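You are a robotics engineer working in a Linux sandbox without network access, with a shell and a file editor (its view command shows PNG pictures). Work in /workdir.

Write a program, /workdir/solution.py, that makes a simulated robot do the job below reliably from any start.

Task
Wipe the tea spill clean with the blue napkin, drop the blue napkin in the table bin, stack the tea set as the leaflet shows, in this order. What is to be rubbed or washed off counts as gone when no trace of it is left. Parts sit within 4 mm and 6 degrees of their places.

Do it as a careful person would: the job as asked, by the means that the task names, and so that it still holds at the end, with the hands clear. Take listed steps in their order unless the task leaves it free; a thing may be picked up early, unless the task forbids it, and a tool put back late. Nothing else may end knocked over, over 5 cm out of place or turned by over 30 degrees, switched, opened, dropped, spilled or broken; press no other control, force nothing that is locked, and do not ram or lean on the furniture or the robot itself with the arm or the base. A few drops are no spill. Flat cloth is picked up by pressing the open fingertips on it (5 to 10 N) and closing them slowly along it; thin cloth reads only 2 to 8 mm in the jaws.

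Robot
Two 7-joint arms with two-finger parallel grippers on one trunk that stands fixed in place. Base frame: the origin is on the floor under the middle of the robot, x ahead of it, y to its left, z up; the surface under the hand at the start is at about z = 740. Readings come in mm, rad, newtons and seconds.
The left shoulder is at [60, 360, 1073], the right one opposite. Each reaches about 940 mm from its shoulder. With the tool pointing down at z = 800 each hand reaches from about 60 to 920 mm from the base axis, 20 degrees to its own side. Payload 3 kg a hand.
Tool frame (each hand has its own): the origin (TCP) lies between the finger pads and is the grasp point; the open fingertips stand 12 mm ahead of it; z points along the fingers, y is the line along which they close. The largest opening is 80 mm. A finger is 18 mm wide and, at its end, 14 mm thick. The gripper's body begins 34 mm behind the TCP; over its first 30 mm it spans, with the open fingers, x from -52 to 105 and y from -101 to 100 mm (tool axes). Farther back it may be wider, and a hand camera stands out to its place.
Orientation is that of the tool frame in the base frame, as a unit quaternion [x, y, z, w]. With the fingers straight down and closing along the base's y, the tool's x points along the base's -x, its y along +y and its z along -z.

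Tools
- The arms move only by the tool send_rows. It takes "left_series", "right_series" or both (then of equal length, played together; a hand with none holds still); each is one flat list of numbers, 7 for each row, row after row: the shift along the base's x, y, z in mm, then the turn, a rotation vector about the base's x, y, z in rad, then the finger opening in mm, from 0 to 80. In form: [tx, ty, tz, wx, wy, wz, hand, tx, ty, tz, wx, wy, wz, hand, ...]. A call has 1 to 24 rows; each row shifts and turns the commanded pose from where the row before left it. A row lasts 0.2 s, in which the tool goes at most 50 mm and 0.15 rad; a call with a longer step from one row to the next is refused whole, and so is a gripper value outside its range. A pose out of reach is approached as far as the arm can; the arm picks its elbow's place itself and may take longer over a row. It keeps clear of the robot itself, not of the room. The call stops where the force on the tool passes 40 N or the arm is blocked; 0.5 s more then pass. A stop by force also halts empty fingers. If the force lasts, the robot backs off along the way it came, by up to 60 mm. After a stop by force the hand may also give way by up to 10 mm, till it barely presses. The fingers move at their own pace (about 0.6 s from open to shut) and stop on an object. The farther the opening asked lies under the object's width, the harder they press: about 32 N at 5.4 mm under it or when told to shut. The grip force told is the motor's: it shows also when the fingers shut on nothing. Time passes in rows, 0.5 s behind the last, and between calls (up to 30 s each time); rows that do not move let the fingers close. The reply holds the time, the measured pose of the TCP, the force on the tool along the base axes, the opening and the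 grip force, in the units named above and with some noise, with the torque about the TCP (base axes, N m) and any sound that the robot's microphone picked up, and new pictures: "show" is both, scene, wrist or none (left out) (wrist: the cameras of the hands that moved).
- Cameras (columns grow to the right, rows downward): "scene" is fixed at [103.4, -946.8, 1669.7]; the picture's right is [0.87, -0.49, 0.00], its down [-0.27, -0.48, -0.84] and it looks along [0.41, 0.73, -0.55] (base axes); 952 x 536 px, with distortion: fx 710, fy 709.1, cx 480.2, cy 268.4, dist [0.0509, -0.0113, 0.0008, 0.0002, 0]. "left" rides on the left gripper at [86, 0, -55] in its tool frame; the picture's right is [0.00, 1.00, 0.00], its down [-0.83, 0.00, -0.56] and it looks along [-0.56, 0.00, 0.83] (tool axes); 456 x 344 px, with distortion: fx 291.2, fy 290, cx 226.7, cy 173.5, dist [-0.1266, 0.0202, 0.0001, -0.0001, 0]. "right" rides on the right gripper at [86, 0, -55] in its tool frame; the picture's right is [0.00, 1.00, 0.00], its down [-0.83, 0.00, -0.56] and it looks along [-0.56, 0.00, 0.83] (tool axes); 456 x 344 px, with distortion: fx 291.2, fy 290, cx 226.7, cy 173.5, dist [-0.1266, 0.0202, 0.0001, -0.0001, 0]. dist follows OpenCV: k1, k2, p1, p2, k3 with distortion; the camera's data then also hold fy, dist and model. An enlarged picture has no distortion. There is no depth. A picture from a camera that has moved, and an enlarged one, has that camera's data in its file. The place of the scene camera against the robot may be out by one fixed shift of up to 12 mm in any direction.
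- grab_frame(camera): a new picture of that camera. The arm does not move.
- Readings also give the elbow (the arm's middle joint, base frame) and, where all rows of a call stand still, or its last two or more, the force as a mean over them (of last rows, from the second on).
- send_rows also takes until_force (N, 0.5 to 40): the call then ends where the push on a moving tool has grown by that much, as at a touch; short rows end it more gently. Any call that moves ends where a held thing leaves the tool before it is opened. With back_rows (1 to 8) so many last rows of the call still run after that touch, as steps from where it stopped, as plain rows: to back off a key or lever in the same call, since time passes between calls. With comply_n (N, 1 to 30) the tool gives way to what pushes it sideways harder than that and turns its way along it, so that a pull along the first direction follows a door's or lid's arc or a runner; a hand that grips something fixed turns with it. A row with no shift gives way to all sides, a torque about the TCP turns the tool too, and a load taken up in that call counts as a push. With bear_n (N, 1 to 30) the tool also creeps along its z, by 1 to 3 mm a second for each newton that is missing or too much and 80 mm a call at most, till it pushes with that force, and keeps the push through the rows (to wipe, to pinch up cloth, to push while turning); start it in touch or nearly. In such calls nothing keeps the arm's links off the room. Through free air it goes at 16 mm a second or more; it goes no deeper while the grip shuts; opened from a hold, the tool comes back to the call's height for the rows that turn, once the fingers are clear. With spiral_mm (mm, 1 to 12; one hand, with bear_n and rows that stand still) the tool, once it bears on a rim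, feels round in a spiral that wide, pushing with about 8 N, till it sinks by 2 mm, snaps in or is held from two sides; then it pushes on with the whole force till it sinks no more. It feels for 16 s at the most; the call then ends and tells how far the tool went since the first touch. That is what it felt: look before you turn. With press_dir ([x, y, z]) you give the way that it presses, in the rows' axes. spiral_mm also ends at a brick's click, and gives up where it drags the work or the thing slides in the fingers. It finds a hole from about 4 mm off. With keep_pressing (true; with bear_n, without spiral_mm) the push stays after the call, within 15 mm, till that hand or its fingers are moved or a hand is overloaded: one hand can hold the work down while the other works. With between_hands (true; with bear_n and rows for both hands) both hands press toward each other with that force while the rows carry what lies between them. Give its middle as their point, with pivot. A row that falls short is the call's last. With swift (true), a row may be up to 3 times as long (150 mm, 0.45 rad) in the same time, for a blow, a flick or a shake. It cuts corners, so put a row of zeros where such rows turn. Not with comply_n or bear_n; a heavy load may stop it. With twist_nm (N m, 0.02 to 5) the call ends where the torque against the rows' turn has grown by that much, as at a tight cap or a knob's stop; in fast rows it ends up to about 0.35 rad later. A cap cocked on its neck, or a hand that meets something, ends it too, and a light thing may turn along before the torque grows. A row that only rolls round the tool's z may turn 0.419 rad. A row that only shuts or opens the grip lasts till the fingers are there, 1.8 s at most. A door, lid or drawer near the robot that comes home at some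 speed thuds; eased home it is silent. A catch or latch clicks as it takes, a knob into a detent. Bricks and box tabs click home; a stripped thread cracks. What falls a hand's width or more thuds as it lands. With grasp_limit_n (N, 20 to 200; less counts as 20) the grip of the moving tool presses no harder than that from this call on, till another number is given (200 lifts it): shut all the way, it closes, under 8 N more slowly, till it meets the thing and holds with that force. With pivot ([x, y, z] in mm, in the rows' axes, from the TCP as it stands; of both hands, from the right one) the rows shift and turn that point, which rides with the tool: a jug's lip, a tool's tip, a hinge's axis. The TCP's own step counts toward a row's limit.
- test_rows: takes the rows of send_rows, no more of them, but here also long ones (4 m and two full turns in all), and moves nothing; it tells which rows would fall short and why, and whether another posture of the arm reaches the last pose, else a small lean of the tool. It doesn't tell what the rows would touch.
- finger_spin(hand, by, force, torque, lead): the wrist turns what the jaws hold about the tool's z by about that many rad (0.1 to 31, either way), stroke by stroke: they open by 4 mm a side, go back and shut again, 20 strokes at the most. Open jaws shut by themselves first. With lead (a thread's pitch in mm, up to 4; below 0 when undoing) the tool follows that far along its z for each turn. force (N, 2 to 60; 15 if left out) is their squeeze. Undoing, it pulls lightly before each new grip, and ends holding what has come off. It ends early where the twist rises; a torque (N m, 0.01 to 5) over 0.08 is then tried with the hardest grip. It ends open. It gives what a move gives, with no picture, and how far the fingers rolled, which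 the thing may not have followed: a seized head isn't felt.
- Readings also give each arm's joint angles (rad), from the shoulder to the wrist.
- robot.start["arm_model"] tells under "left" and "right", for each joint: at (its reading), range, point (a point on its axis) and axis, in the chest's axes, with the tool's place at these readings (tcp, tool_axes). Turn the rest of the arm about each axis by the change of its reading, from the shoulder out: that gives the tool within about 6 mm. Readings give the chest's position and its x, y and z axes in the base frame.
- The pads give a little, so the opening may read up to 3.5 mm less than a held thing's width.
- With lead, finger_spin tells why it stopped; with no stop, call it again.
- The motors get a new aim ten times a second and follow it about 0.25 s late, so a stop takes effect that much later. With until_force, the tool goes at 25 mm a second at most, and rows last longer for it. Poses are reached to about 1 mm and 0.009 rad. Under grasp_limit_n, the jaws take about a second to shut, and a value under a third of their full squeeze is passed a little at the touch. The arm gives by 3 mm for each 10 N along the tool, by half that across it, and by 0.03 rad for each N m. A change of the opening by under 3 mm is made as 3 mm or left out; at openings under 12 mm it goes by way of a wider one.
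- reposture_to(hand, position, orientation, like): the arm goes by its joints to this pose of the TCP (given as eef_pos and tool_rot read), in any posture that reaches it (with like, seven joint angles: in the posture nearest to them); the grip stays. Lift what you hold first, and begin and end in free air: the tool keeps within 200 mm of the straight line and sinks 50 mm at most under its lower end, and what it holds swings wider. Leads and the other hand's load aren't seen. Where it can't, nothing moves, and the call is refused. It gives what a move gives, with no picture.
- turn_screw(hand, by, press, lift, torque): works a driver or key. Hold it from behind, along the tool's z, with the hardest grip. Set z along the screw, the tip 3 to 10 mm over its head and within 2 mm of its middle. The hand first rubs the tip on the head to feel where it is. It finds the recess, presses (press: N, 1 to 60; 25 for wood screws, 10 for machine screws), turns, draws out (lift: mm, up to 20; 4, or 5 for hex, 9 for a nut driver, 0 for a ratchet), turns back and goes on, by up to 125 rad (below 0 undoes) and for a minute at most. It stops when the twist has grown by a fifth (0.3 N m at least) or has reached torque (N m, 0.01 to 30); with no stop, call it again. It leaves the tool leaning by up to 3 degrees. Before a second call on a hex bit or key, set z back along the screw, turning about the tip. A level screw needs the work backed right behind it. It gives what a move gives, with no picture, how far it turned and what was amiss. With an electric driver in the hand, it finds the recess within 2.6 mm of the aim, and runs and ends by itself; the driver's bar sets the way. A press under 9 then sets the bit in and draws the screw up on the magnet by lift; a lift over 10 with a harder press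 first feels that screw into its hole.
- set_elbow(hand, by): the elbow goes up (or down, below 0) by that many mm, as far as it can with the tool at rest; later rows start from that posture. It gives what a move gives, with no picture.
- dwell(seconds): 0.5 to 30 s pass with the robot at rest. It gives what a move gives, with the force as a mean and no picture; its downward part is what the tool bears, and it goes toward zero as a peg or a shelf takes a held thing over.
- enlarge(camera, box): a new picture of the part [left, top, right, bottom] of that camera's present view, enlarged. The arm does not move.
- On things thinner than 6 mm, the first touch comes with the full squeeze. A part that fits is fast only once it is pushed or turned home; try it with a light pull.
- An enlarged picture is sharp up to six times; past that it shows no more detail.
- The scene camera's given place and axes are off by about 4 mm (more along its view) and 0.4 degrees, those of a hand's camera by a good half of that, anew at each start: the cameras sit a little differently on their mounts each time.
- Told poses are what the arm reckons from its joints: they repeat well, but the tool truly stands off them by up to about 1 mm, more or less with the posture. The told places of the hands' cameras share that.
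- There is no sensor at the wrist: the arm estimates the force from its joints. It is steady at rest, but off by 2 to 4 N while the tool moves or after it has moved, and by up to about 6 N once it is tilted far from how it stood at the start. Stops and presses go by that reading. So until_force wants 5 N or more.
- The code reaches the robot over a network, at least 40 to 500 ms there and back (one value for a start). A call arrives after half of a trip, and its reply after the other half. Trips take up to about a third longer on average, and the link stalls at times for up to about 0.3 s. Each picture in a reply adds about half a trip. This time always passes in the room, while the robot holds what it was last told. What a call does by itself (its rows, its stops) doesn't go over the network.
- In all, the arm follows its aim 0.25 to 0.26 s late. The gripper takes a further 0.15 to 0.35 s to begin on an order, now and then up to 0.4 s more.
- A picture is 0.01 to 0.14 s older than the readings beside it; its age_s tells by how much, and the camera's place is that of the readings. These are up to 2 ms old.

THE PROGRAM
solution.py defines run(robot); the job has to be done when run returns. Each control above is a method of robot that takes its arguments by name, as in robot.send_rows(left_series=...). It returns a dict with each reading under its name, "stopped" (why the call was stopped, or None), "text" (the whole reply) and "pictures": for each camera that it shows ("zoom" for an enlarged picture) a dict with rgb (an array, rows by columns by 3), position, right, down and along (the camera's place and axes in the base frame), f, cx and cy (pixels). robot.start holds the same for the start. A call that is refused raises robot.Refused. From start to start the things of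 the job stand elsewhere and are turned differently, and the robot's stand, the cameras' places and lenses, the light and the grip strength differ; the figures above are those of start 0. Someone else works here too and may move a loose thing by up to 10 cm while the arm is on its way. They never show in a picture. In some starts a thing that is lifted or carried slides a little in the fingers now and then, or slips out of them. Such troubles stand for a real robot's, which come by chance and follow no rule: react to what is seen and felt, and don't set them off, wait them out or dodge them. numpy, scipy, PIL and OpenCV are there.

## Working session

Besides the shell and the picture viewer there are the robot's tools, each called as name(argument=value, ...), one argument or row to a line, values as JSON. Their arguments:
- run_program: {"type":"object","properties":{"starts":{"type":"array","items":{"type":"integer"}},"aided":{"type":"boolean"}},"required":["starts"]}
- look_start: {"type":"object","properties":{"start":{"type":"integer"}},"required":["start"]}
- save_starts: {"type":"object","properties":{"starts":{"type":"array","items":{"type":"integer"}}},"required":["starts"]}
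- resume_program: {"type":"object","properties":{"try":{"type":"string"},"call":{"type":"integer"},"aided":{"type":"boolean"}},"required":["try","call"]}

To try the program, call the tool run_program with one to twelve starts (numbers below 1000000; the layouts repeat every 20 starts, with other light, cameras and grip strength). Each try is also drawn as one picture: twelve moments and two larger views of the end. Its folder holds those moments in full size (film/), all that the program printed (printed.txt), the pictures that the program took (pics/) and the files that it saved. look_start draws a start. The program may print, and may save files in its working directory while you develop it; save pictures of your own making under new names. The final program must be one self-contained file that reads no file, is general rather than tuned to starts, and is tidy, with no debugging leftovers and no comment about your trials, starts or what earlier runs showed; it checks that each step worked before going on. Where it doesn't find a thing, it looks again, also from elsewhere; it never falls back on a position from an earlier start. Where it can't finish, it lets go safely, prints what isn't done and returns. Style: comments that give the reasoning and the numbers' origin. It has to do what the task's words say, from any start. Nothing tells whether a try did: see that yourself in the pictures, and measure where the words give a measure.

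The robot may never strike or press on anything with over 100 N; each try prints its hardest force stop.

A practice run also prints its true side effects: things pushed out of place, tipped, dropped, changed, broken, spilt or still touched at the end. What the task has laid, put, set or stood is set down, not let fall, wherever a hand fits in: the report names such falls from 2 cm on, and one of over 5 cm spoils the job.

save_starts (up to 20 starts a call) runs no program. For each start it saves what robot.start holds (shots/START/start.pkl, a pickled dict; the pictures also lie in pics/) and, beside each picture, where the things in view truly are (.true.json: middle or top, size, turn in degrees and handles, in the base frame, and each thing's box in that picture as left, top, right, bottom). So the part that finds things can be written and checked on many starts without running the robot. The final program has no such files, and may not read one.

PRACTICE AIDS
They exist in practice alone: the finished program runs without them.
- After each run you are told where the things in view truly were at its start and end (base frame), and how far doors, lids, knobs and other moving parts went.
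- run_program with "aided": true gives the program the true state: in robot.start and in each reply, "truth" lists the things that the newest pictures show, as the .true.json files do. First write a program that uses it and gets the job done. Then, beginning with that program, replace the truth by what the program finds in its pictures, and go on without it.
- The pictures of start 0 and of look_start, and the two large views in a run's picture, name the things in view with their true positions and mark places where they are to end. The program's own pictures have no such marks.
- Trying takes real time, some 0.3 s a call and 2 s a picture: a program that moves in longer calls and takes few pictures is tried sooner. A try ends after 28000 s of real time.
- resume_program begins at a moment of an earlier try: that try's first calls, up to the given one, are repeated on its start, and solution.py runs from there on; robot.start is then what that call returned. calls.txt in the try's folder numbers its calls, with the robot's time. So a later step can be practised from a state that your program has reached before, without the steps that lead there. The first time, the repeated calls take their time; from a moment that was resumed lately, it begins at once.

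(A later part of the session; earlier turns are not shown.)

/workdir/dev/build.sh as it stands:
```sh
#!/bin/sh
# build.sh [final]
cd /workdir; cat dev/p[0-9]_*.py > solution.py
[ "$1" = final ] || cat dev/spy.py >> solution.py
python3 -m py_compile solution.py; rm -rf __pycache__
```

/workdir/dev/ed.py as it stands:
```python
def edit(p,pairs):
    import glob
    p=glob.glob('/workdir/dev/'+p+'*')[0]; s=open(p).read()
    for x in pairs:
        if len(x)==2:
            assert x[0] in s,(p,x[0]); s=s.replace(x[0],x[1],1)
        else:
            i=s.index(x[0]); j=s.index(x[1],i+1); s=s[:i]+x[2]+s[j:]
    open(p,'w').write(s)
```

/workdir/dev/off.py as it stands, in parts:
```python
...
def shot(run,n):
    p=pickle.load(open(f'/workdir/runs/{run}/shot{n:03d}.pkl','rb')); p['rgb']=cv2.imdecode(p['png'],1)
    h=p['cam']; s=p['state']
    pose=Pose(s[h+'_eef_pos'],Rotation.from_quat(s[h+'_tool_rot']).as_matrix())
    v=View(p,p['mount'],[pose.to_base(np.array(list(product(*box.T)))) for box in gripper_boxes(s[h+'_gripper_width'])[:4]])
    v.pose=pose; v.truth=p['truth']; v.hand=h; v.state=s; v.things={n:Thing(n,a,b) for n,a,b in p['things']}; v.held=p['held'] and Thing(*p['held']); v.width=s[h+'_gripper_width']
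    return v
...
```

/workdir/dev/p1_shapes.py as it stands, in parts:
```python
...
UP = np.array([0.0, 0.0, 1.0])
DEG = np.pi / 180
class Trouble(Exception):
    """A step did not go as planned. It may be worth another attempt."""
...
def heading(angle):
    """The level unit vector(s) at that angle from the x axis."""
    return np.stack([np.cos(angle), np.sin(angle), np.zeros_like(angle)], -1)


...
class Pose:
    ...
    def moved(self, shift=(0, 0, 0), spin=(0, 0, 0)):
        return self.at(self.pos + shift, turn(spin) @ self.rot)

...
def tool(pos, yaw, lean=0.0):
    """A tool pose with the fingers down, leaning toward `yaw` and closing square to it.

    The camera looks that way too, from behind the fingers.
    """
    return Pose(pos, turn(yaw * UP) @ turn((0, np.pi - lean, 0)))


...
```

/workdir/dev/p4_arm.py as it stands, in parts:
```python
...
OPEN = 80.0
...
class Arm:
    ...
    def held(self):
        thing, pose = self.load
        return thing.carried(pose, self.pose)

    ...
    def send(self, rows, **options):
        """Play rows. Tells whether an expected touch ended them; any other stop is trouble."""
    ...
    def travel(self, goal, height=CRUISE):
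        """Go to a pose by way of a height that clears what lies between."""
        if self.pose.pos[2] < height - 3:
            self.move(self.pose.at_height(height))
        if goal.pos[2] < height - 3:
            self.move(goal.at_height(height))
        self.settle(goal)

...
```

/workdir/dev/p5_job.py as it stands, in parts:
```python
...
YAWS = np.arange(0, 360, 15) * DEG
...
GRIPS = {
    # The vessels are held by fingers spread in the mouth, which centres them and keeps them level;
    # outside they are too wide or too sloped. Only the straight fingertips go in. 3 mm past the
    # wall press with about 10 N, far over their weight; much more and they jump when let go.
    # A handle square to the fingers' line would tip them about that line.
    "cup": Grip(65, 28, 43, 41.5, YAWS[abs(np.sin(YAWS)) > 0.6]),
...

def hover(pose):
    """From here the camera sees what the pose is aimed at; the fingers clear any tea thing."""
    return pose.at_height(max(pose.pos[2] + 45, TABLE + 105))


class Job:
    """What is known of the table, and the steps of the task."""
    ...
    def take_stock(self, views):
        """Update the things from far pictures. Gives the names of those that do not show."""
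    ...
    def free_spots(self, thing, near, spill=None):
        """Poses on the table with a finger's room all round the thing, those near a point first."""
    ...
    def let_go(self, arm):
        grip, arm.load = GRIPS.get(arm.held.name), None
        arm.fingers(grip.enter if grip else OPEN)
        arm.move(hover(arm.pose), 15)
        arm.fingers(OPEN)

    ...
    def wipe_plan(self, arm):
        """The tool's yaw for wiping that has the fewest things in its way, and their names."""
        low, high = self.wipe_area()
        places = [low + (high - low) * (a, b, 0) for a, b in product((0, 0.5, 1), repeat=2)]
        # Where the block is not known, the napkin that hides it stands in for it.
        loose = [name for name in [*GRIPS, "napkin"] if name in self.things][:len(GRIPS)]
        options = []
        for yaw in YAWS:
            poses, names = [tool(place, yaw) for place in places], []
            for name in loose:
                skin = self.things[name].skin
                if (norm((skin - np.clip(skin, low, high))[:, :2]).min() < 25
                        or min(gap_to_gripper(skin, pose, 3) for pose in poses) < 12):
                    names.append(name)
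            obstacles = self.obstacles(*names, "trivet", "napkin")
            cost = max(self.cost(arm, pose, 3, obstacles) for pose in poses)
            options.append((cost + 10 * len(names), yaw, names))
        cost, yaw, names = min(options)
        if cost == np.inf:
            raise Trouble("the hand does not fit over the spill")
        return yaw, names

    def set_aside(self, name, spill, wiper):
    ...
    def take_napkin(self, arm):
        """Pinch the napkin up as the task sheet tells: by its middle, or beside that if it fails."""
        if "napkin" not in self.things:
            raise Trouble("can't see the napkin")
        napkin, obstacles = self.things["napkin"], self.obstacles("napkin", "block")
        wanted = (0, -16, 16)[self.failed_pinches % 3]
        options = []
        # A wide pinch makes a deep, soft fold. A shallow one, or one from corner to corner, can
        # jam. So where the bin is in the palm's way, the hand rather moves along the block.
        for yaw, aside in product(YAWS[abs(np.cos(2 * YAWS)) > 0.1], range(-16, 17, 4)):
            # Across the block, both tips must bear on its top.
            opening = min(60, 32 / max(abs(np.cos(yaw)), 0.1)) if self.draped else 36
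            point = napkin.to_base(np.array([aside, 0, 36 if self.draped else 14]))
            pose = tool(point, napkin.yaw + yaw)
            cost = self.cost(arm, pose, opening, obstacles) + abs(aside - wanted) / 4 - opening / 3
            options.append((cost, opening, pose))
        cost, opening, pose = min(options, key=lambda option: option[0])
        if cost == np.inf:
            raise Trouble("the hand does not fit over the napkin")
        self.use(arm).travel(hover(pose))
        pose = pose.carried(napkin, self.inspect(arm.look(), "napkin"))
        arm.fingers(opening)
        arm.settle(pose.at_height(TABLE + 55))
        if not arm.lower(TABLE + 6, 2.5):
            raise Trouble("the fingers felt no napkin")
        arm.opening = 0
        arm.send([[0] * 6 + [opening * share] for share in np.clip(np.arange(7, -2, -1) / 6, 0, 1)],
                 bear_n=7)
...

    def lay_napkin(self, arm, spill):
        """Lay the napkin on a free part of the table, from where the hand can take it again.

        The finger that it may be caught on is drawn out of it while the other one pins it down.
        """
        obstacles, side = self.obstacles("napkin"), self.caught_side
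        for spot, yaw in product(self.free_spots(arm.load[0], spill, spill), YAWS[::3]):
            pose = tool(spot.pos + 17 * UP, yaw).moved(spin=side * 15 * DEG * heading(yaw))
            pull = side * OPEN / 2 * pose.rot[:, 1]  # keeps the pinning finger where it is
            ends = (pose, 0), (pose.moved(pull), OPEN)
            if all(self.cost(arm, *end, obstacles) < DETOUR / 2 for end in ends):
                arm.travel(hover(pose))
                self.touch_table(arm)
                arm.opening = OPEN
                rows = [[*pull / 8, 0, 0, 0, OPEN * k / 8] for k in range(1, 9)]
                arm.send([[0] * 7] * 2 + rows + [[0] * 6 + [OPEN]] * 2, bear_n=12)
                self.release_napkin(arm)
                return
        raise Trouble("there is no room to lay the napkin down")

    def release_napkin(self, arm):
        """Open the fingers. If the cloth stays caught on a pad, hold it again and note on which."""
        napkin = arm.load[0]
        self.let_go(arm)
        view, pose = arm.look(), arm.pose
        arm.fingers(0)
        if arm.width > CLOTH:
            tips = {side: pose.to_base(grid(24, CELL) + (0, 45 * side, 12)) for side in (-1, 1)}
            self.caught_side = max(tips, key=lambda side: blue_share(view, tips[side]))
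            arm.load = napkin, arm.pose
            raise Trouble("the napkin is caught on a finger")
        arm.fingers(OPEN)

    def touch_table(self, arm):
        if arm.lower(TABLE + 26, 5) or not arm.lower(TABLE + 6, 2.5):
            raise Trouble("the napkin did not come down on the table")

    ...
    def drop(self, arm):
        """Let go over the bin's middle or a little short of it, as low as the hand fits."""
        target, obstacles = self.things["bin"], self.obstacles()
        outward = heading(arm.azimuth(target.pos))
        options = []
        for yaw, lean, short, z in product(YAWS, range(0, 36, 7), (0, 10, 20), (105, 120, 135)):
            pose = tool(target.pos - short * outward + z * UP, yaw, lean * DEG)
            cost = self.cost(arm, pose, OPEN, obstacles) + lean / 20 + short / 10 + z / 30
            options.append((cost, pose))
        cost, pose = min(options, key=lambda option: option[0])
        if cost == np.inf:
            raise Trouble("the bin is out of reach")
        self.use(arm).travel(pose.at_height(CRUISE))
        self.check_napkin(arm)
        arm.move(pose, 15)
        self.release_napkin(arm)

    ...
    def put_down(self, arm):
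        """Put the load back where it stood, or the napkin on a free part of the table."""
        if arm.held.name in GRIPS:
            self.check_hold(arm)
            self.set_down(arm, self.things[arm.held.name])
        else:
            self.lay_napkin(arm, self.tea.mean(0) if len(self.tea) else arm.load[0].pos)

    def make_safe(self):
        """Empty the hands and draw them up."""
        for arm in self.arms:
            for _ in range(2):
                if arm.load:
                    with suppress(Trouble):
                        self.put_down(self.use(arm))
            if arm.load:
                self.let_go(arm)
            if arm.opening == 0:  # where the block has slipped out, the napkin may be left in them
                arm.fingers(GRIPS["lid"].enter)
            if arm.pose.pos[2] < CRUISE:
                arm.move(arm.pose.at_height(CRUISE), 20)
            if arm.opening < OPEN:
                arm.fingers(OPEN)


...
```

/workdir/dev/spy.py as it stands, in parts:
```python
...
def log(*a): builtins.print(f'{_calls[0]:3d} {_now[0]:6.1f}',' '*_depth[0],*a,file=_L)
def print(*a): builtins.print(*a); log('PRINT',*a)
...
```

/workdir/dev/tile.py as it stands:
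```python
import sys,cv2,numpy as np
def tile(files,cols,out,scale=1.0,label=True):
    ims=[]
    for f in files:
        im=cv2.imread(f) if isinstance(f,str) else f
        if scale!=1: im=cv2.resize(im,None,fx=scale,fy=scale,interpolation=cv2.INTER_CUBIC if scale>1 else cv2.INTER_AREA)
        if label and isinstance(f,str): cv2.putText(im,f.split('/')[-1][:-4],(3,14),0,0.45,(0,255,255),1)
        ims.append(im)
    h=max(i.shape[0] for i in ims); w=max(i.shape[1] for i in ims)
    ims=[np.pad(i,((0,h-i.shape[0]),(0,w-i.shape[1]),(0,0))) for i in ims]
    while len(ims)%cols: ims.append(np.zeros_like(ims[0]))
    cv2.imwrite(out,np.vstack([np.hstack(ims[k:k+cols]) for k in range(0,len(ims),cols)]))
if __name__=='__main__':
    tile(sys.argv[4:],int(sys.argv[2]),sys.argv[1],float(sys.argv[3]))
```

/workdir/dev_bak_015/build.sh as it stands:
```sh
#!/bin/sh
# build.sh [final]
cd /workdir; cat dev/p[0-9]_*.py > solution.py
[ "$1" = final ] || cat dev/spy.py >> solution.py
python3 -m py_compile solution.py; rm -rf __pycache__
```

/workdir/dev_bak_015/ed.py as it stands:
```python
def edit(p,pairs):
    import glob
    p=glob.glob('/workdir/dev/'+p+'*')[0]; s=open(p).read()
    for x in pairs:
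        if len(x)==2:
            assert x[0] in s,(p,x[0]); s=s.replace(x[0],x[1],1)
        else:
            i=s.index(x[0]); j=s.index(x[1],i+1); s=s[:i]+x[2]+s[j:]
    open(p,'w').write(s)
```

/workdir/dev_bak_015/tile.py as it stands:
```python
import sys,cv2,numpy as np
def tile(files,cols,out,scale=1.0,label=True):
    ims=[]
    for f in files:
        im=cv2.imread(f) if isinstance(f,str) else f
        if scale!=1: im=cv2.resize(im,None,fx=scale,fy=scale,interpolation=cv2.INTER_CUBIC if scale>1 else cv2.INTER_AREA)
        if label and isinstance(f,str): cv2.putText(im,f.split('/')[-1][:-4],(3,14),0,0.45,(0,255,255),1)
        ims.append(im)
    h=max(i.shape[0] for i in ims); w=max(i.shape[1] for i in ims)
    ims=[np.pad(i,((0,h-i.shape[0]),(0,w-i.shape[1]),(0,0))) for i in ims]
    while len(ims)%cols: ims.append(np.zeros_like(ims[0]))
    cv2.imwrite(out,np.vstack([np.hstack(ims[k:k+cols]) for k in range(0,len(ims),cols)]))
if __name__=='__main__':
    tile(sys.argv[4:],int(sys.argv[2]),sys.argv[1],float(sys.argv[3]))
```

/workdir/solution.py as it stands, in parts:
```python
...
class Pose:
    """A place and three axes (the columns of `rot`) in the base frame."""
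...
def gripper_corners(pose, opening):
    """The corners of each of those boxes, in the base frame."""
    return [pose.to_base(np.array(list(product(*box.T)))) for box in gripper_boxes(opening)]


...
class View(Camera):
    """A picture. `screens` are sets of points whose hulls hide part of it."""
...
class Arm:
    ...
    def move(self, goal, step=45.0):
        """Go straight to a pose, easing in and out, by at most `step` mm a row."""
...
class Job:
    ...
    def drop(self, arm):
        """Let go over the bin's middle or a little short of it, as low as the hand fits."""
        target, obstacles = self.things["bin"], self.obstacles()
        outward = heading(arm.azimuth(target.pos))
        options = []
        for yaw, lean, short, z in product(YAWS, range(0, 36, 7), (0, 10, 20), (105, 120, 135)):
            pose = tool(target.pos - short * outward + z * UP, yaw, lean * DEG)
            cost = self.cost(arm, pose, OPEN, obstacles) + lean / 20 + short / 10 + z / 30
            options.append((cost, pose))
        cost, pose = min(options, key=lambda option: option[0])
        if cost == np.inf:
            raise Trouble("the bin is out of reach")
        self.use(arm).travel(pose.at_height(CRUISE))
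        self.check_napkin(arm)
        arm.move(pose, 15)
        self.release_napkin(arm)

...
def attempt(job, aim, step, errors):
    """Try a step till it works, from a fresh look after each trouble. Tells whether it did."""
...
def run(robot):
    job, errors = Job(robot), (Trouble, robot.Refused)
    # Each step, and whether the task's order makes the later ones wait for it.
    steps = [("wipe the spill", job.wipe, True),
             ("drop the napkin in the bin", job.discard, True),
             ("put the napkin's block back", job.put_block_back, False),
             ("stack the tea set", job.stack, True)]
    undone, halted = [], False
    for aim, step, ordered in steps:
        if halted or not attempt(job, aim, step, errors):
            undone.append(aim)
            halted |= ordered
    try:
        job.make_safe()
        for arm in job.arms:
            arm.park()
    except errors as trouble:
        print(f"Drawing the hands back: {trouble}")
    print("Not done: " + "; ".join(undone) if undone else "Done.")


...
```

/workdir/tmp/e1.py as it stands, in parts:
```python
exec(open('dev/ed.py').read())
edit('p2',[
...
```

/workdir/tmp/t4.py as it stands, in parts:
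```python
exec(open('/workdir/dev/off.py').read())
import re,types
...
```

View /workdir/tmp/a.png

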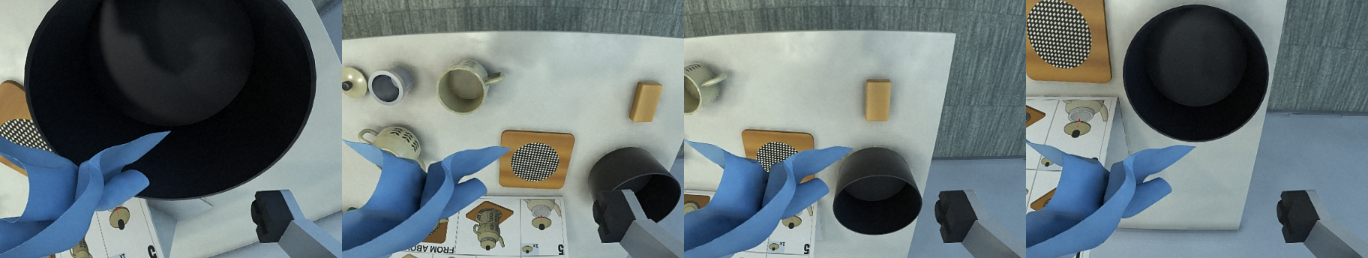

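```bash
cd /workdir && python3 - <<'E'
exec(open('dev/ed.py').read())
edit('p5',[('''tells: by its middle, or beside that if it fails."""''','''tells: by its middle or, failing that, nearby."""'''),
('''    def lay_napkin(self, arm, spill):''','''    def release_napkin''',
'''    def place_for_napkin(self, arm, spill):
        """The tool's pose for laying the napkin down: on a free spot, else where it wipes.

        It tilts by 15 degrees, so that the finger which the cloth may be caught on stays clear.
        """
        napkin, obstacles = arm.load[0], self.obstacles("napkin")
        points = [spot.pos for spot in self.free_spots(napkin, napkin.pos, spill)[:40]]
        if len(self.tea):
            points.append(self.tea.mean(0))
        options = []
        for (rank, point), yaw in product(enumerate(points), YAWS[::2]):
            pose = tool(point + 17 * UP, yaw).moved(spin=self.caught_side * 15 * DEG * heading(yaw))
            opened = pose.moved(self.caught_side * OPEN / 2 * pose.rot[:, 1])
            cost = self.cost(arm, pose, 0, obstacles) + self.cost(arm, opened, OPEN, obstacles)
            options.append((cost + rank / 20, pose))
        return cheapest(options, "there is no room to lay the napkin down")[1]

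    def lay_napkin(self, arm, spill=None):
        """Pin the napkin to the table with one finger and draw the other one out of it."""
        arm.travel(hover(self.place_for_napkin(arm, spill)))
        self.touch_table(arm)
        arm.opening = OPEN
        pull = self.caught_side * OPEN / 2 * arm.pose.rot[:, 1]  # keeps the pinning finger in place
        rows = [[*pull / 8, 0, 0, 0, OPEN * k / 8] for k in range(1, 9)]
        arm.send([[0] * 7] * 2 + rows + [[0] * 6 + [OPEN]] * 2, bear_n=12)
        self.release_napkin(arm)

'''),
('''            self.lay_napkin(arm, self.tea.mean(0) if len(self.tea) else arm.load[0].pos)''','''            self.lay_napkin(arm)'''),
('''            if arm.load:
                self.let_go(arm)
''','''            if arm.load:
                (self.let_go if arm.held.name in GRIPS else self.release_napkin)(arm)
'''),
('''def hover(pose):''','''def cheapest(options, failure):
    """The option whose cost, its first item, is least. It is trouble if none is possible."""
    possible = [option for option in options if option[0] < np.inf]
    if not possible:
        raise Trouble(failure)
    return min(possible, key=lambda option: option[0])


def hover(pose):'''),
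('''        cost, yaw, names = min(options)
        if cost == np.inf:
            raise Trouble("the hand does not fit over the spill")
        return yaw, names
''','''        return cheapest(options, "the hand does not fit over the spill")[1:]
'''),
('''        cost, opening, pose = min(options, key=lambda option: option[0])
        if cost == np.inf:
            raise Trouble("the hand does not fit over the napkin")
''','''        _, opening, pose = cheapest(options, "the hand does not fit over the napkin")
'''),
('''        cost, pose = min(options, key=lambda option: option[0])
        if cost == np.inf:
            raise Trouble("the bin is out of reach")
''','''        pose = cheapest(options, "the bin is out of reach")[1]
''')])
E
awk 'length>100' dev/p[1-5]_*.py
cat > tmp/t9.py <<'E'
exec(open('/workdir/dev/off.py').read())
import re
done=set()
for f in sorted(glob.glob('/workdir/runs/0[123]*/log.txt'),reverse=True):
    run=f.split('/')[-2]; lay=int(run.split('start')[1])%20; s=open(f).read()
    if lay in done or ' drop left' not in s or run[:3] in('022','017','018'): continue
    pre=s[:s.index(' drop left')]; m=re.findall(r'take_stock \(([^)]*)\)',pre)
    if not m: continue
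    done.add(lay)
    job=Job(FakeRobot); job.take_stock([shot(run,int(n)) for n in re.findall(r'\d+',m[-1])]); job.tea=job.table.tea
    last=shot(run,int(re.findall(r'#(\d+)',pre)[-1])); job.things=dict(last.things)
    arm=job.arms[0]; arm.load=job.things.pop('napkin'),arm.pose; job.draped=False; out=[]
    for job.caught_side in(-1,1):
        t=time.process_time()
        try:
            p=job.place_for_napkin(arm,None); ob=job.obstacles()
            out.append(f"{p.pos[:2].round()} c{job.cost(arm,p,0,ob):.1f} re{min(job.cost(arm,tool(p.pos-3*UP,y),36,ob) for y in YAWS):.1f} {time.process_time()-t:.1f}s")
        except Trouble as e: out.append(str(e))
    print(lay,*out)
E
python3 tmp/t9.py | sort -n
```

```text
Traceback (most recent call last):
  File "/workdir/tmp/t9.py", line 12, in <module>
    arm=job.arms[0]; arm.load=job.things.pop('napkin'),arm.pose; job.draped=False; out=[]
                              ~~~~~~~~~~~~~~^^^^^^^^^^
KeyError: 'napkin'
```

```bash
cd /workdir && grep -c "def place_for_napkin\|def cheapest" dev/p5_job.py && python3 - <<'E'
s=open('tmp/t9.py').read()
s=s.replace("; job.things=dict(last.things)","; nap=job.things['napkin']; job.things=dict(last.things)").replace("job.things.pop('napkin'),","job.things.pop('napkin',nap),")
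open('tmp/t9.py','w').write(s)
E
python3 tmp/t9.py 2>&1 | sort -n
```

```text
2
0 [580. 160.] c0.0 re0.0 0.3s [640. 180.] c0.0 re0.0 0.3s
1 [580. 160.] c0.0 re0.0 0.4s [580. 160.] c0.0 re0.0 0.4s
2 [600.  80.] c0.0 re0.0 0.4s [600.  80.] c0.0 re0.0 0.4s
3 [580. 260.] c0.0 re0.0 0.4s [580. 260.] c0.0 re0.0 0.4s
4 [700. 180.] c0.0 re0.0 0.4s [700. 180.] c0.0 re0.0 0.4s
5 [700. 220.] c0.0 re0.0 0.4s [700. 220.] c0.0 re0.0 0.4s
6 [580.  60.] c0.0 re0.0 0.2s [580.  60.] c0.0 re0.0 0.2s
7 [600. 180.] c0.0 re0.0 0.4s [600. 180.] c0.0 re0.0 0.4s
8 [600.   0.] c0.0 re0.0 0.2s [600.   0.] c0.0 re0.0 0.2s
9 [580.   0.] c1.5 re0.3 0.2s [580.   0.] c0.4 re0.3 0.2s
10 [580. 160.] c0.0 re0.1 0.2s [640. 160.] c0.4 re0.0 0.2s
11 [660. 300.] c0.0 re0.0 0.4s [660. 300.] c0.0 re0.0 0.4s
12 [580. 100.] c0.0 re0.0 0.1s [580. 100.] c0.0 re0.0 0.1s
13 [600. 120.] c0.0 re0.0 0.4s [600. 120.] c0.0 re0.0 0.4s
14 [620. 220.] c0.0 re0.0 0.3s [600. 240.] c0.0 re0.0 0.3s
15 [629.  27.] c0.3 re0.0 0.1s [629.  27.] c0.0 re0.0 0.1s
16 [660. 260.] c0.0 re0.0 0.4s [660. 260.] c0.1 re0.0 0.4s
17 [580. 300.] c0.0 re0.0 0.4s [580. 300.] c0.0 re0.0 0.4s
18 [700. 180.] c0.0 re0.0 0.4s [700. 180.] c0.0 re0.0 0.4s
19 [620. 220.] c0.0 re0.0 0.3s [620. 220.] c0.0 re0.0 0.3s
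```

```bash
cd /workdir && python3 - <<'E'
exec(open('dev/ed.py').read())
edit('p5',[('''        if len(self.tea):
            points.append''','''        if spill is None and len(self.tea):
            points.append''')])
E
cat > tmp/exp4.py <<'E'
def _run(robot):
    def shot(n):
        p=pickle.load(open(f'/workdir/runs/033_start150/shot{n:03d}.pkl','rb')); p['rgb']=cv2.imdecode(p['png'],1)
        h=p['cam']; s=p['state']; pose=Pose(s[h+'_eef_pos'],Rotation.from_quat(s[h+'_tool_rot']).as_matrix())
        return View(p,p['mount'],gripper_corners(pose,80)[:4])
    job=Job(robot); arm=job.arms[0]; arm.opening=0
    vs=[shot(n) for n in (2,3,6,7)]
    for v in vs: v.n=-1
    job.take_stock(vs); job.tea=job.table.tea
    arm.load=job.things.pop('napkin'),arm.pose; job.draped=job.in_doubt=False
    builtins.print(attempt(job,'discard',job.discard,(Trouble,robot.Refused)))
E
dev/build.sh && cat tmp/exp4.py >> solution.py
```

```text
(no output)
```

resume_program(
  try="033_start150",
  call=62,
)

```text
start 150: the program ran to its end; ended at 236 s after 73 calls; force stops 0; side effects: none; picture: runs/034_start150/film.png
truly, at the start (base frame, mm): blue napkin middle [645.0, 365.0, 759.0], its own corners [[590.0, 417.0, 750.0], [590.0, 312.0, 752.0], [700.0, 312.0, 751.0], [700.0, 418.0, 751.0]], 100% lying open; tea spill middle [630.0, 225.0, 740.0], turned 0.0 degrees; table bin top [841.0, 368.0, 744.0], turned -6.0 degrees; square trivet middle [796.0, 151.0, 743.0], turned -94.0 degrees; tea cup middle [602.0, 34.0, 773.0], turned 104.0 degrees; teapot middle [744.0, -144.0, 777.0], turned -126.0 degrees; tea strainer middle [599.0, -112.0, 771.0], turned -22.0 degrees; teapot lid middle [601.0, -214.0, 756.0], turned 173.0 degrees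; table bin middle [841.0, 368.0, 790.0], turned -6.0 degrees; white caddy lid middle [840.0, -430.0, 747.0], turned 0.0 degrees
truly, at the end (base frame, mm): blue napkin middle [847.0, 389.0, 758.0], its own corners [[813.0, 373.0, 749.0], [891.0, 379.0, 762.0], [874.0, 408.0, 750.0], [812.0, 400.0, 791.0]], 24% lying open; table bin top [841.0, 368.0, 744.0], turned -6.0 degrees; square trivet middle [796.0, 151.0, 743.0], turned -94.0 degrees; tea cup middle [602.0, 34.0, 773.0], turned 104.0 degrees; teapot middle [744.0, -144.0, 777.0], turned -126.0 degrees; tea strainer middle [599.0, -112.0, 771.0], turned -22.0 degrees; teapot lid middle [601.0, -214.0, 756.0], turned 173.0 degrees; table bin middle [841.0, 368.0, 790.0], turned -6.0 degrees; napkin rest middle [645.0, 365.0, 751.0], turned -90.0 degrees; leaflet middle [998.0, 17.0, 873.0], turned -91.0 degrees
Trying to discard: the napkin is caught on a finger
True
```

```bash
cd /workdir; dev/build.sh && python3 - <<'E'
s=open('/workdir/solution.py').read()
s=s.replace("""        arm.move(pose, 15)
        self.release_napkin(arm)""","""        if not hasattr(self,'forced'):
            self.forced=1; self.caught_side=1 if int(pose.pos[1])%2 else -1
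            raise Trouble('forced')
        arm.move(pose, 15)
        self.release_napkin(arm)""")
s=s.replace("for aim, step, ordered in steps:","for aim, step, ordered in steps[:3]:")
open('/workdir/solution.py','w').write(s)
E
grep -c forced solution.py
```

```text
3
```

run_program(
  starts=[2,6,8,9,11,12,13,15,16,17,18,19],
  aided=true,
)

```text
start 2: the program ran to its end; ended at 360 s after 215 calls; force stops 0; side effects: none; picture: runs/035_start2/film.png
truly, at the start (base frame, mm): blue napkin middle [621.0, 52.0, 759.0], its own corners [[553.0, 87.0, 750.0], [583.0, -14.0, 752.0], [688.0, 18.0, 751.0], [658.0, 118.0, 751.0]], 100% lying open; table bin top [907.0, 181.0, 744.0], turned -7.0 degrees; square trivet middle [776.0, -53.0, 743.0], turned 179.0 degrees; tea cup middle [606.0, -80.0, 773.0], turned -53.0 degrees; teapot middle [789.0, -254.0, 777.0], turned -99.0 degrees; tea strainer middle [612.0, -343.0, 771.0], turned -14.0 degrees; teapot lid middle [669.0, -245.0, 756.0], turned -5.0 degrees
truly, at the end (base frame, mm): blue napkin middle [896.0, 171.0, 754.0], its own corners [[849.0, 141.0, 746.0], [936.0, 141.0, 757.0], [926.0, 201.0, 750.0], [854.0, 188.0, 752.0]], 35% lying open; table bin top [907.0, 181.0, 744.0], turned -7.0 degrees; square trivet middle [776.0, -53.0, 743.0], turned 179.0 degrees; tea cup middle [589.0, -453.0, 773.0], turned -54.0 degrees; teapot middle [789.0, -254.0, 777.0], turned -99.0 degrees; tea strainer middle [612.0, -343.0, 771.0], turned -14.0 degrees; teapot lid middle [669.0, -245.0, 756.0], turned -5.0 degrees
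Trying to drop the napkin in the bin: forced
Done.

start 6: the program ran to its end; ended at 337 s after 164 calls; force stops 0; side effects: none; picture: runs/035_start6/film.png
truly, at the start (base frame, mm): blue napkin middle [645.0, 265.0, 759.0], its own corners [[590.0, 317.0, 750.0], [590.0, 212.0, 752.0], [700.0, 212.0, 751.0], [700.0, 318.0, 751.0]], 100% lying open; tea spill middle [630.0, 125.0, 740.0], turned 0.0 degrees; table bin top [883.0, 277.0, 744.0], turned 6.0 degrees; square trivet middle [782.0, 47.0, 743.0], turned -96.0 degrees; tea cup middle [597.0, 73.0, 773.0], turned -42.0 degrees; teapot middle [737.0, -183.0, 777.0], turned -93.0 degrees; tea strainer middle [598.0, -249.0, 771.0], turned -46.0 degrees; teapot lid middle [605.0, -104.0, 756.0], turned -30.0 degrees
truly, at the end (base frame, mm): blue napkin middle [873.0, 284.0, 758.0], its own corners [[811.0, 299.0, 744.0], [864.0, 245.0, 744.0], [937.0, 271.0, 783.0], [886.0, 316.0, 744.0]], 41% lying open; table bin top [883.0, 277.0, 744.0], turned 6.0 degrees; square trivet middle [782.0, 47.0, 743.0], turned -96.0 degrees; tea cup middle [594.0, -372.0, 773.0], turned -43.0 degrees; teapot middle [737.0, -183.0, 777.0], turned -93.0 degrees; tea strainer middle [598.0, -249.0, 771.0], turned -46.0 degrees; teapot lid middle [605.0, -104.0, 756.0], turned -30.0 degrees
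Trying to drop the napkin in the bin: forced
Done.

start 8: the program ran to its end; ended at 349 s after 216 calls; force stops 0; side effects: none; picture: runs/035_start8/film.png
truly, at the start (base frame, mm): blue napkin middle [645.0, 125.0, 759.0], its own corners [[578.0, 161.0, 750.0], [607.0, 59.0, 752.0], [712.0, 89.0, 751.0], [684.0, 191.0, 751.0]], 100% lying open; table bin top [803.0, 211.0, 744.0], turned 4.0 degrees; square trivet middle [803.0, -81.0, 743.0], turned 81.0 degrees; tea cup middle [619.0, -10.0, 773.0], turned -30.0 degrees; teapot middle [797.0, -300.0, 777.0], turned -27.0 degrees; tea strainer middle [595.0, -352.0, 771.0], turned -80.0 degrees; teapot lid middle [655.0, -147.0, 756.0], turned 7.0 degrees; table bin middle [803.0, 211.0, 790.0], turned 4.0 degrees
truly, at the end (base frame, mm): square trivet middle [803.0, -81.0, 743.0], turned 81.0 degrees; tea cup middle [595.0, -230.0, 773.0], turned -31.0 degrees; teapot middle [797.0, -300.0, 777.0], turned -27.0 degrees; tea strainer middle [595.0, -352.0, 771.0], turned -80.0 degrees; teapot lid middle [655.0, -147.0, 756.0], turned 7.0 degrees
Trying to drop the napkin in the bin: forced
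Done.

start 9: the program ran to its end; ended at 334 s after 160 calls; force stops 0; side effects: none; picture: runs/035_start9/film.png
truly, at the start (base frame, mm): blue napkin middle [645.0, 215.0, 759.0], its own corners [[590.0, 267.0, 750.0], [590.0, 162.0, 752.0], [700.0, 162.0, 751.0], [700.0, 268.0, 751.0]], 100% lying open; tea spill middle [630.0, 75.0, 740.0], turned 0.0 degrees; square trivet middle [775.0, 15.0, 743.0], turned 175.0 degrees; tea cup middle [607.0, 5.0, 773.0], turned -117.0 degrees; teapot middle [775.0, -300.0, 777.0], turned 74.0 degrees; tea strainer middle [598.0, -296.0, 771.0], turned 67.0 degrees; teapot lid middle [645.0, -193.0, 756.0], turned -7.0 degrees
truly, at the end (base frame, mm): blue napkin middle [895.0, 254.0, 756.0], its own corners [[846.0, 222.0, 747.0], [928.0, 239.0, 758.0], [953.0, 286.0, 761.0], [855.0, 273.0, 746.0]], 40% lying open; table bin top [921.0, 244.0, 744.0], turned 1.0 degrees; square trivet middle [775.0, 15.0, 743.0], turned 175.0 degrees; tea cup middle [573.0, -136.0, 773.0], turned -116.0 degrees; teapot middle [775.0, -300.0, 777.0], turned 74.0 degrees; tea strainer middle [598.0, -296.0, 771.0], turned 67.0 degrees; teapot lid middle [645.0, -193.0, 756.0], turned -7.0 degrees
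Trying to drop the napkin in the bin: forced
Done.

start 11: the program ran to its end; ended at 275 s after 165 calls; force stops 0; side effects: none; picture: runs/035_start11/film.png
truly, at the start (base frame, mm): blue napkin middle [771.0, 269.0, 759.0], its own corners [[755.0, 343.0, 750.0], [696.0, 256.0, 752.0], [787.0, 195.0, 751.0], [846.0, 282.0, 751.0]], 100% lying open; tea spill middle [630.0, 225.0, 740.0], turned 0.0 degrees; square trivet middle [789.0, 98.0, 743.0], turned -98.0 degrees; tea cup middle [606.0, 140.0, 773.0], turned -30.0 degrees; teapot middle [778.0, -112.0, 777.0], turned 125.0 degrees; tea strainer middle [613.0, -196.0, 771.0], turned 158.0 degrees; teapot lid middle [612.0, -19.0, 756.0], turned -8.0 degrees
truly, at the end (base frame, mm): blue napkin middle [930.0, 364.0, 751.0], its own corners [[919.0, 322.0, 744.0], [977.0, 358.0, 744.0], [958.0, 406.0, 745.0], [876.0, 357.0, 751.0]], 39% lying open; table bin top [946.0, 371.0, 744.0], turned -8.0 degrees; square trivet middle [789.0, 98.0, 743.0], turned -98.0 degrees; tea cup middle [593.0, -309.0, 773.0], turned -31.0 degrees; teapot middle [778.0, -112.0, 777.0], turned 125.0 degrees; tea strainer middle [613.0, -196.0, 771.0], turned 158.0 degrees
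Trying to drop the napkin in the bin: forced
Done.

start 12: the program ran to its end; ended at 305 s after 157 calls; force stops 0; side effects: none; picture: runs/035_start12/film.png
truly, at the start (base frame, mm): blue napkin middle [645.0, 315.0, 759.0], its own corners [[590.0, 367.0, 750.0], [590.0, 262.0, 752.0], [700.0, 262.0, 751.0], [700.0, 368.0, 751.0]], 100% lying open; square trivet middle [785.0, 93.0, 743.0], turned -105.0 degrees; tea cup middle [610.0, 146.0, 773.0], turned -85.0 degrees; teapot middle [739.0, -151.0, 777.0], turned -147.0 degrees; tea strainer middle [580.0, -224.0, 771.0], turned -108.0 degrees; teapot lid middle [635.0, -3.0, 756.0], turned 11.0 degrees
truly, at the end (base frame, mm): blue napkin middle [840.0, 324.0, 755.0], its own corners [[810.0, 316.0, 746.0], [857.0, 274.0, 775.0], [889.0, 323.0, 753.0], [833.0, 360.0, 789.0]], 37% lying open; table bin top [831.0, 321.0, 744.0], turned -1.0 degrees; square trivet middle [785.0, 93.0, 743.0], turned -105.0 degrees; tea cup middle [600.0, -118.0, 773.0], turned -86.0 degrees; teapot middle [739.0, -151.0, 777.0], turned -147.0 degrees; tea strainer middle [580.0, -224.0, 771.0], turned -108.0 degrees; teapot lid middle [635.0, -3.0, 756.0], turned 11.0 degrees; napkin rest middle [645.0, 315.0, 751.0], turned -90.0 degrees
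Trying to drop the napkin in the bin: forced
Done.

start 13: the program ran to its end; ended at 376 s after 214 calls; force stops 0; side effects: none; picture: runs/035_start13/film.png
truly, at the start (base frame, mm): blue napkin middle [615.0, 104.0, 759.0], its own corners [[540.0, 116.0, 750.0], [599.0, 29.0, 752.0], [690.0, 91.0, 751.0], [631.0, 178.0, 751.0]], 100% lying open; table bin top [832.0, 212.0, 744.0], turned -17.0 degrees; square trivet middle [789.0, -3.0, 743.0], turned -92.0 degrees; tea cup middle [614.0, -27.0, 773.0], turned -103.0 degrees; teapot middle [757.0, -323.0, 777.0], turned -80.0 degrees; tea strainer middle [736.0, -140.0, 771.0], turned -162.0 degrees; teapot lid middle [606.0, -193.0, 756.0], turned -26.0 degrees; napkin rest middle [615.0, 104.0, 751.0], turned -56.0 degrees; table bin middle [832.0, 212.0, 790.0], turned -17.0 degrees
truly, at the end (base frame, mm): square trivet middle [789.0, -3.0, 743.0], turned -92.0 degrees; tea cup middle [576.0, -317.0, 773.0], turned -101.0 degrees; teapot middle [757.0, -323.0, 777.0], turned -80.0 degrees; tea strainer middle [736.0, -140.0, 771.0], turned -162.0 degrees; teapot lid middle [606.0, -193.0, 756.0], turned -26.0 degrees
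Trying to drop the napkin in the bin: forced
Done.

start 15: the program ran to its end; ended at 224 s after 120 calls; force stops 0; side effects: none; picture: runs/035_start15/film.png
truly, at the start (base frame, mm): blue napkin middle [645.0, 165.0, 759.0], its own corners [[590.0, 217.0, 750.0], [590.0, 112.0, 752.0], [700.0, 112.0, 751.0], [700.0, 218.0, 751.0]], 100% lying open; tea spill middle [630.0, 25.0, 740.0], turned 0.0 degrees; table bin top [856.0, 137.0, 744.0], turned 10.0 degrees; square trivet middle [787.0, -87.0, 743.0], turned -85.0 degrees; tea cup middle [613.0, -106.0, 773.0], turned -173.0 degrees; teapot middle [736.0, -337.0, 777.0], turned 102.0 degrees; tea strainer middle [560.0, -403.0, 771.0], turned -105.0 degrees; teapot lid middle [589.0, -264.0, 756.0], turned -12.0 degrees; table bin middle [856.0, 137.0, 790.0], turned 10.0 degrees
truly, at the end (base frame, mm): blue napkin middle [837.0, 144.0, 757.0], its own corners [[779.0, 157.0, 745.0], [832.0, 107.0, 744.0], [897.0, 128.0, 757.0], [837.0, 183.0, 746.0]], 40% lying open; table bin top [856.0, 137.0, 744.0], turned 10.0 degrees; square trivet middle [787.0, -87.0, 743.0], turned -85.0 degrees; tea cup middle [613.0, -106.0, 773.0], turned -173.0 degrees; teapot middle [736.0, -337.0, 777.0], turned 102.0 degrees; tea strainer middle [560.0, -403.0, 771.0], turned -105.0 degrees; teapot lid middle [589.0, -264.0, 756.0], turned -12.0 degrees
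Trying to drop the napkin in the bin: forced
Done.

start 16: the program ran to its end; ended at 364 s after 227 calls; force stops 0; side effects: none; picture: runs/035_start16/film.png
truly, at the start (base frame, mm): blue napkin middle [709.0, 162.0, 759.0], its own corners [[638.0, 188.0, 750.0], [681.0, 91.0, 752.0], [781.0, 136.0, 751.0], [739.0, 233.0, 751.0]], 100% lying open; tea spill middle [630.0, 125.0, 740.0], turned 0.0 degrees; square trivet middle [750.0, -40.0, 743.0], turned 87.0 degrees; tea cup middle [575.0, 100.0, 773.0], turned 121.0 degrees; teapot middle [734.0, -284.0, 777.0], turned 145.0 degrees; tea strainer middle [578.0, -254.0, 771.0], turned -38.0 degrees; teapot lid middle [603.0, -58.0, 756.0], turned -83.0 degrees; napkin rest middle [709.0, 162.0, 751.0], turned -66.0 degrees; table bin middle [896.0, 277.0, 790.0], turned -3.0 degrees
truly, at the end (base frame, mm): square trivet middle [750.0, -40.0, 743.0], turned 87.0 degrees; tea cup middle [572.0, -366.0, 773.0], turned 120.0 degrees; teapot middle [734.0, -284.0, 777.0], turned 145.0 degrees; tea strainer middle [578.0, -254.0, 771.0], turned -38.0 degrees; teapot lid middle [603.0, -58.0, 756.0], turned -83.0 degrees
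Trying to drop the napkin in the bin: forced
Done.

start 17: the program ran to its end; ended at 363 s after 212 calls; force stops 0; side effects: none; picture: runs/035_start17/film.png
truly, at the start (base frame, mm): blue napkin middle [617.0, 267.0, 759.0], its own corners [[569.0, 326.0, 750.0], [556.0, 221.0, 752.0], [665.0, 209.0, 751.0], [678.0, 313.0, 751.0]], 100% lying open; table bin top [863.0, 367.0, 744.0], turned 19.0 degrees; square trivet middle [776.0, 129.0, 743.0], turned -92.0 degrees; tea cup middle [641.0, 139.0, 773.0], turned -88.0 degrees; teapot middle [758.0, -161.0, 777.0], turned 57.0 degrees; tea strainer middle [611.0, -220.0, 771.0], turned 148.0 degrees; teapot lid middle [599.0, -73.0, 756.0], turned -31.0 degrees
truly, at the end (base frame, mm): blue napkin middle [849.0, 379.0, 757.0], its own corners [[826.0, 340.0, 766.0], [849.0, 349.0, 747.0], [905.0, 387.0, 775.0], [843.0, 426.0, 752.0]], 40% lying open; table bin top [863.0, 367.0, 744.0], turned 19.0 degrees; square trivet middle [776.0, 129.0, 743.0], turned -92.0 degrees; tea cup middle [719.0, -38.0, 773.0], turned -87.0 degrees; teapot middle [758.0, -161.0, 777.0], turned 57.0 degrees; tea strainer middle [611.0, -220.0, 771.0], turned 148.0 degrees; teapot lid middle [599.0, -73.0, 756.0], turned -31.0 degrees
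Trying to drop the napkin in the bin: forced
Done.

start 18: the program ran to its end; ended at 359 s after 187 calls; force stops 0; side effects: none; picture: runs/035_start18/film.png
truly, at the start (base frame, mm): blue napkin middle [645.0, 265.0, 759.0], its own corners [[590.0, 317.0, 750.0], [590.0, 212.0, 752.0], [700.0, 212.0, 751.0], [700.0, 318.0, 751.0]], 100% lying open; tea spill middle [630.0, 125.0, 740.0], turned 0.0 degrees; square trivet middle [761.0, -10.0, 743.0], turned -92.0 degrees; tea cup middle [599.0, 5.0, 773.0], turned 125.0 degrees; teapot middle [708.0, -254.0, 777.0], turned 84.0 degrees; tea strainer middle [546.0, -239.0, 771.0], turned 56.0 degrees; teapot lid middle [597.0, -119.0, 756.0], turned -10.0 degrees
truly, at the end (base frame, mm): blue napkin middle [904.0, 273.0, 753.0], its own corners [[848.0, 248.0, 744.0], [909.0, 241.0, 745.0], [962.0, 279.0, 757.0], [899.0, 311.0, 745.0]], 39% lying open; table bin top [924.0, 274.0, 744.0], turned 5.0 degrees; square trivet middle [787.0, -17.0, 743.0], turned -100.0 degrees; tea cup middle [589.0, -346.0, 773.0], turned 124.0 degrees; teapot middle [708.0, -254.0, 777.0], turned 84.0 degrees; tea strainer middle [546.0, -239.0, 771.0], turned 56.0 degrees; teapot lid middle [597.0, -119.0, 756.0], turned -10.0 degrees
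Trying to drop the napkin in the bin: forced
Done.

start 19: the program ran to its end; ended at 415 s after 227 calls; force stops 0; side effects: none; picture: runs/035_start19/film.png
truly, at the start (base frame, mm): blue napkin middle [713.0, 172.0, 759.0], its own corners [[650.0, 213.0, 750.0], [669.0, 110.0, 752.0], [777.0, 130.0, 751.0], [758.0, 234.0, 751.0]], 100% lying open; tea spill middle [630.0, 125.0, 740.0], turned 0.0 degrees; square trivet middle [748.0, -64.0, 743.0], turned -178.0 degrees; tea cup middle [585.0, 88.0, 773.0], turned 82.0 degrees; teapot middle [748.0, -273.0, 777.0], turned 38.0 degrees; tea strainer middle [593.0, -267.0, 771.0], turned -128.0 degrees; teapot lid middle [587.0, -114.0, 756.0], turned -29.0 degrees
truly, at the end (base frame, mm): square trivet middle [748.0, -64.0, 743.0], turned -178.0 degrees; tea cup middle [601.0, -385.0, 773.0], turned 83.0 degrees; teapot middle [748.0, -273.0, 777.0], turned 38.0 degrees; tea strainer middle [593.0, -267.0, 771.0], turned -128.0 degrees; teapot lid middle [587.0, -114.0, 756.0], turned -29.0 degrees
Trying to drop the napkin in the bin: forced
Done.
```

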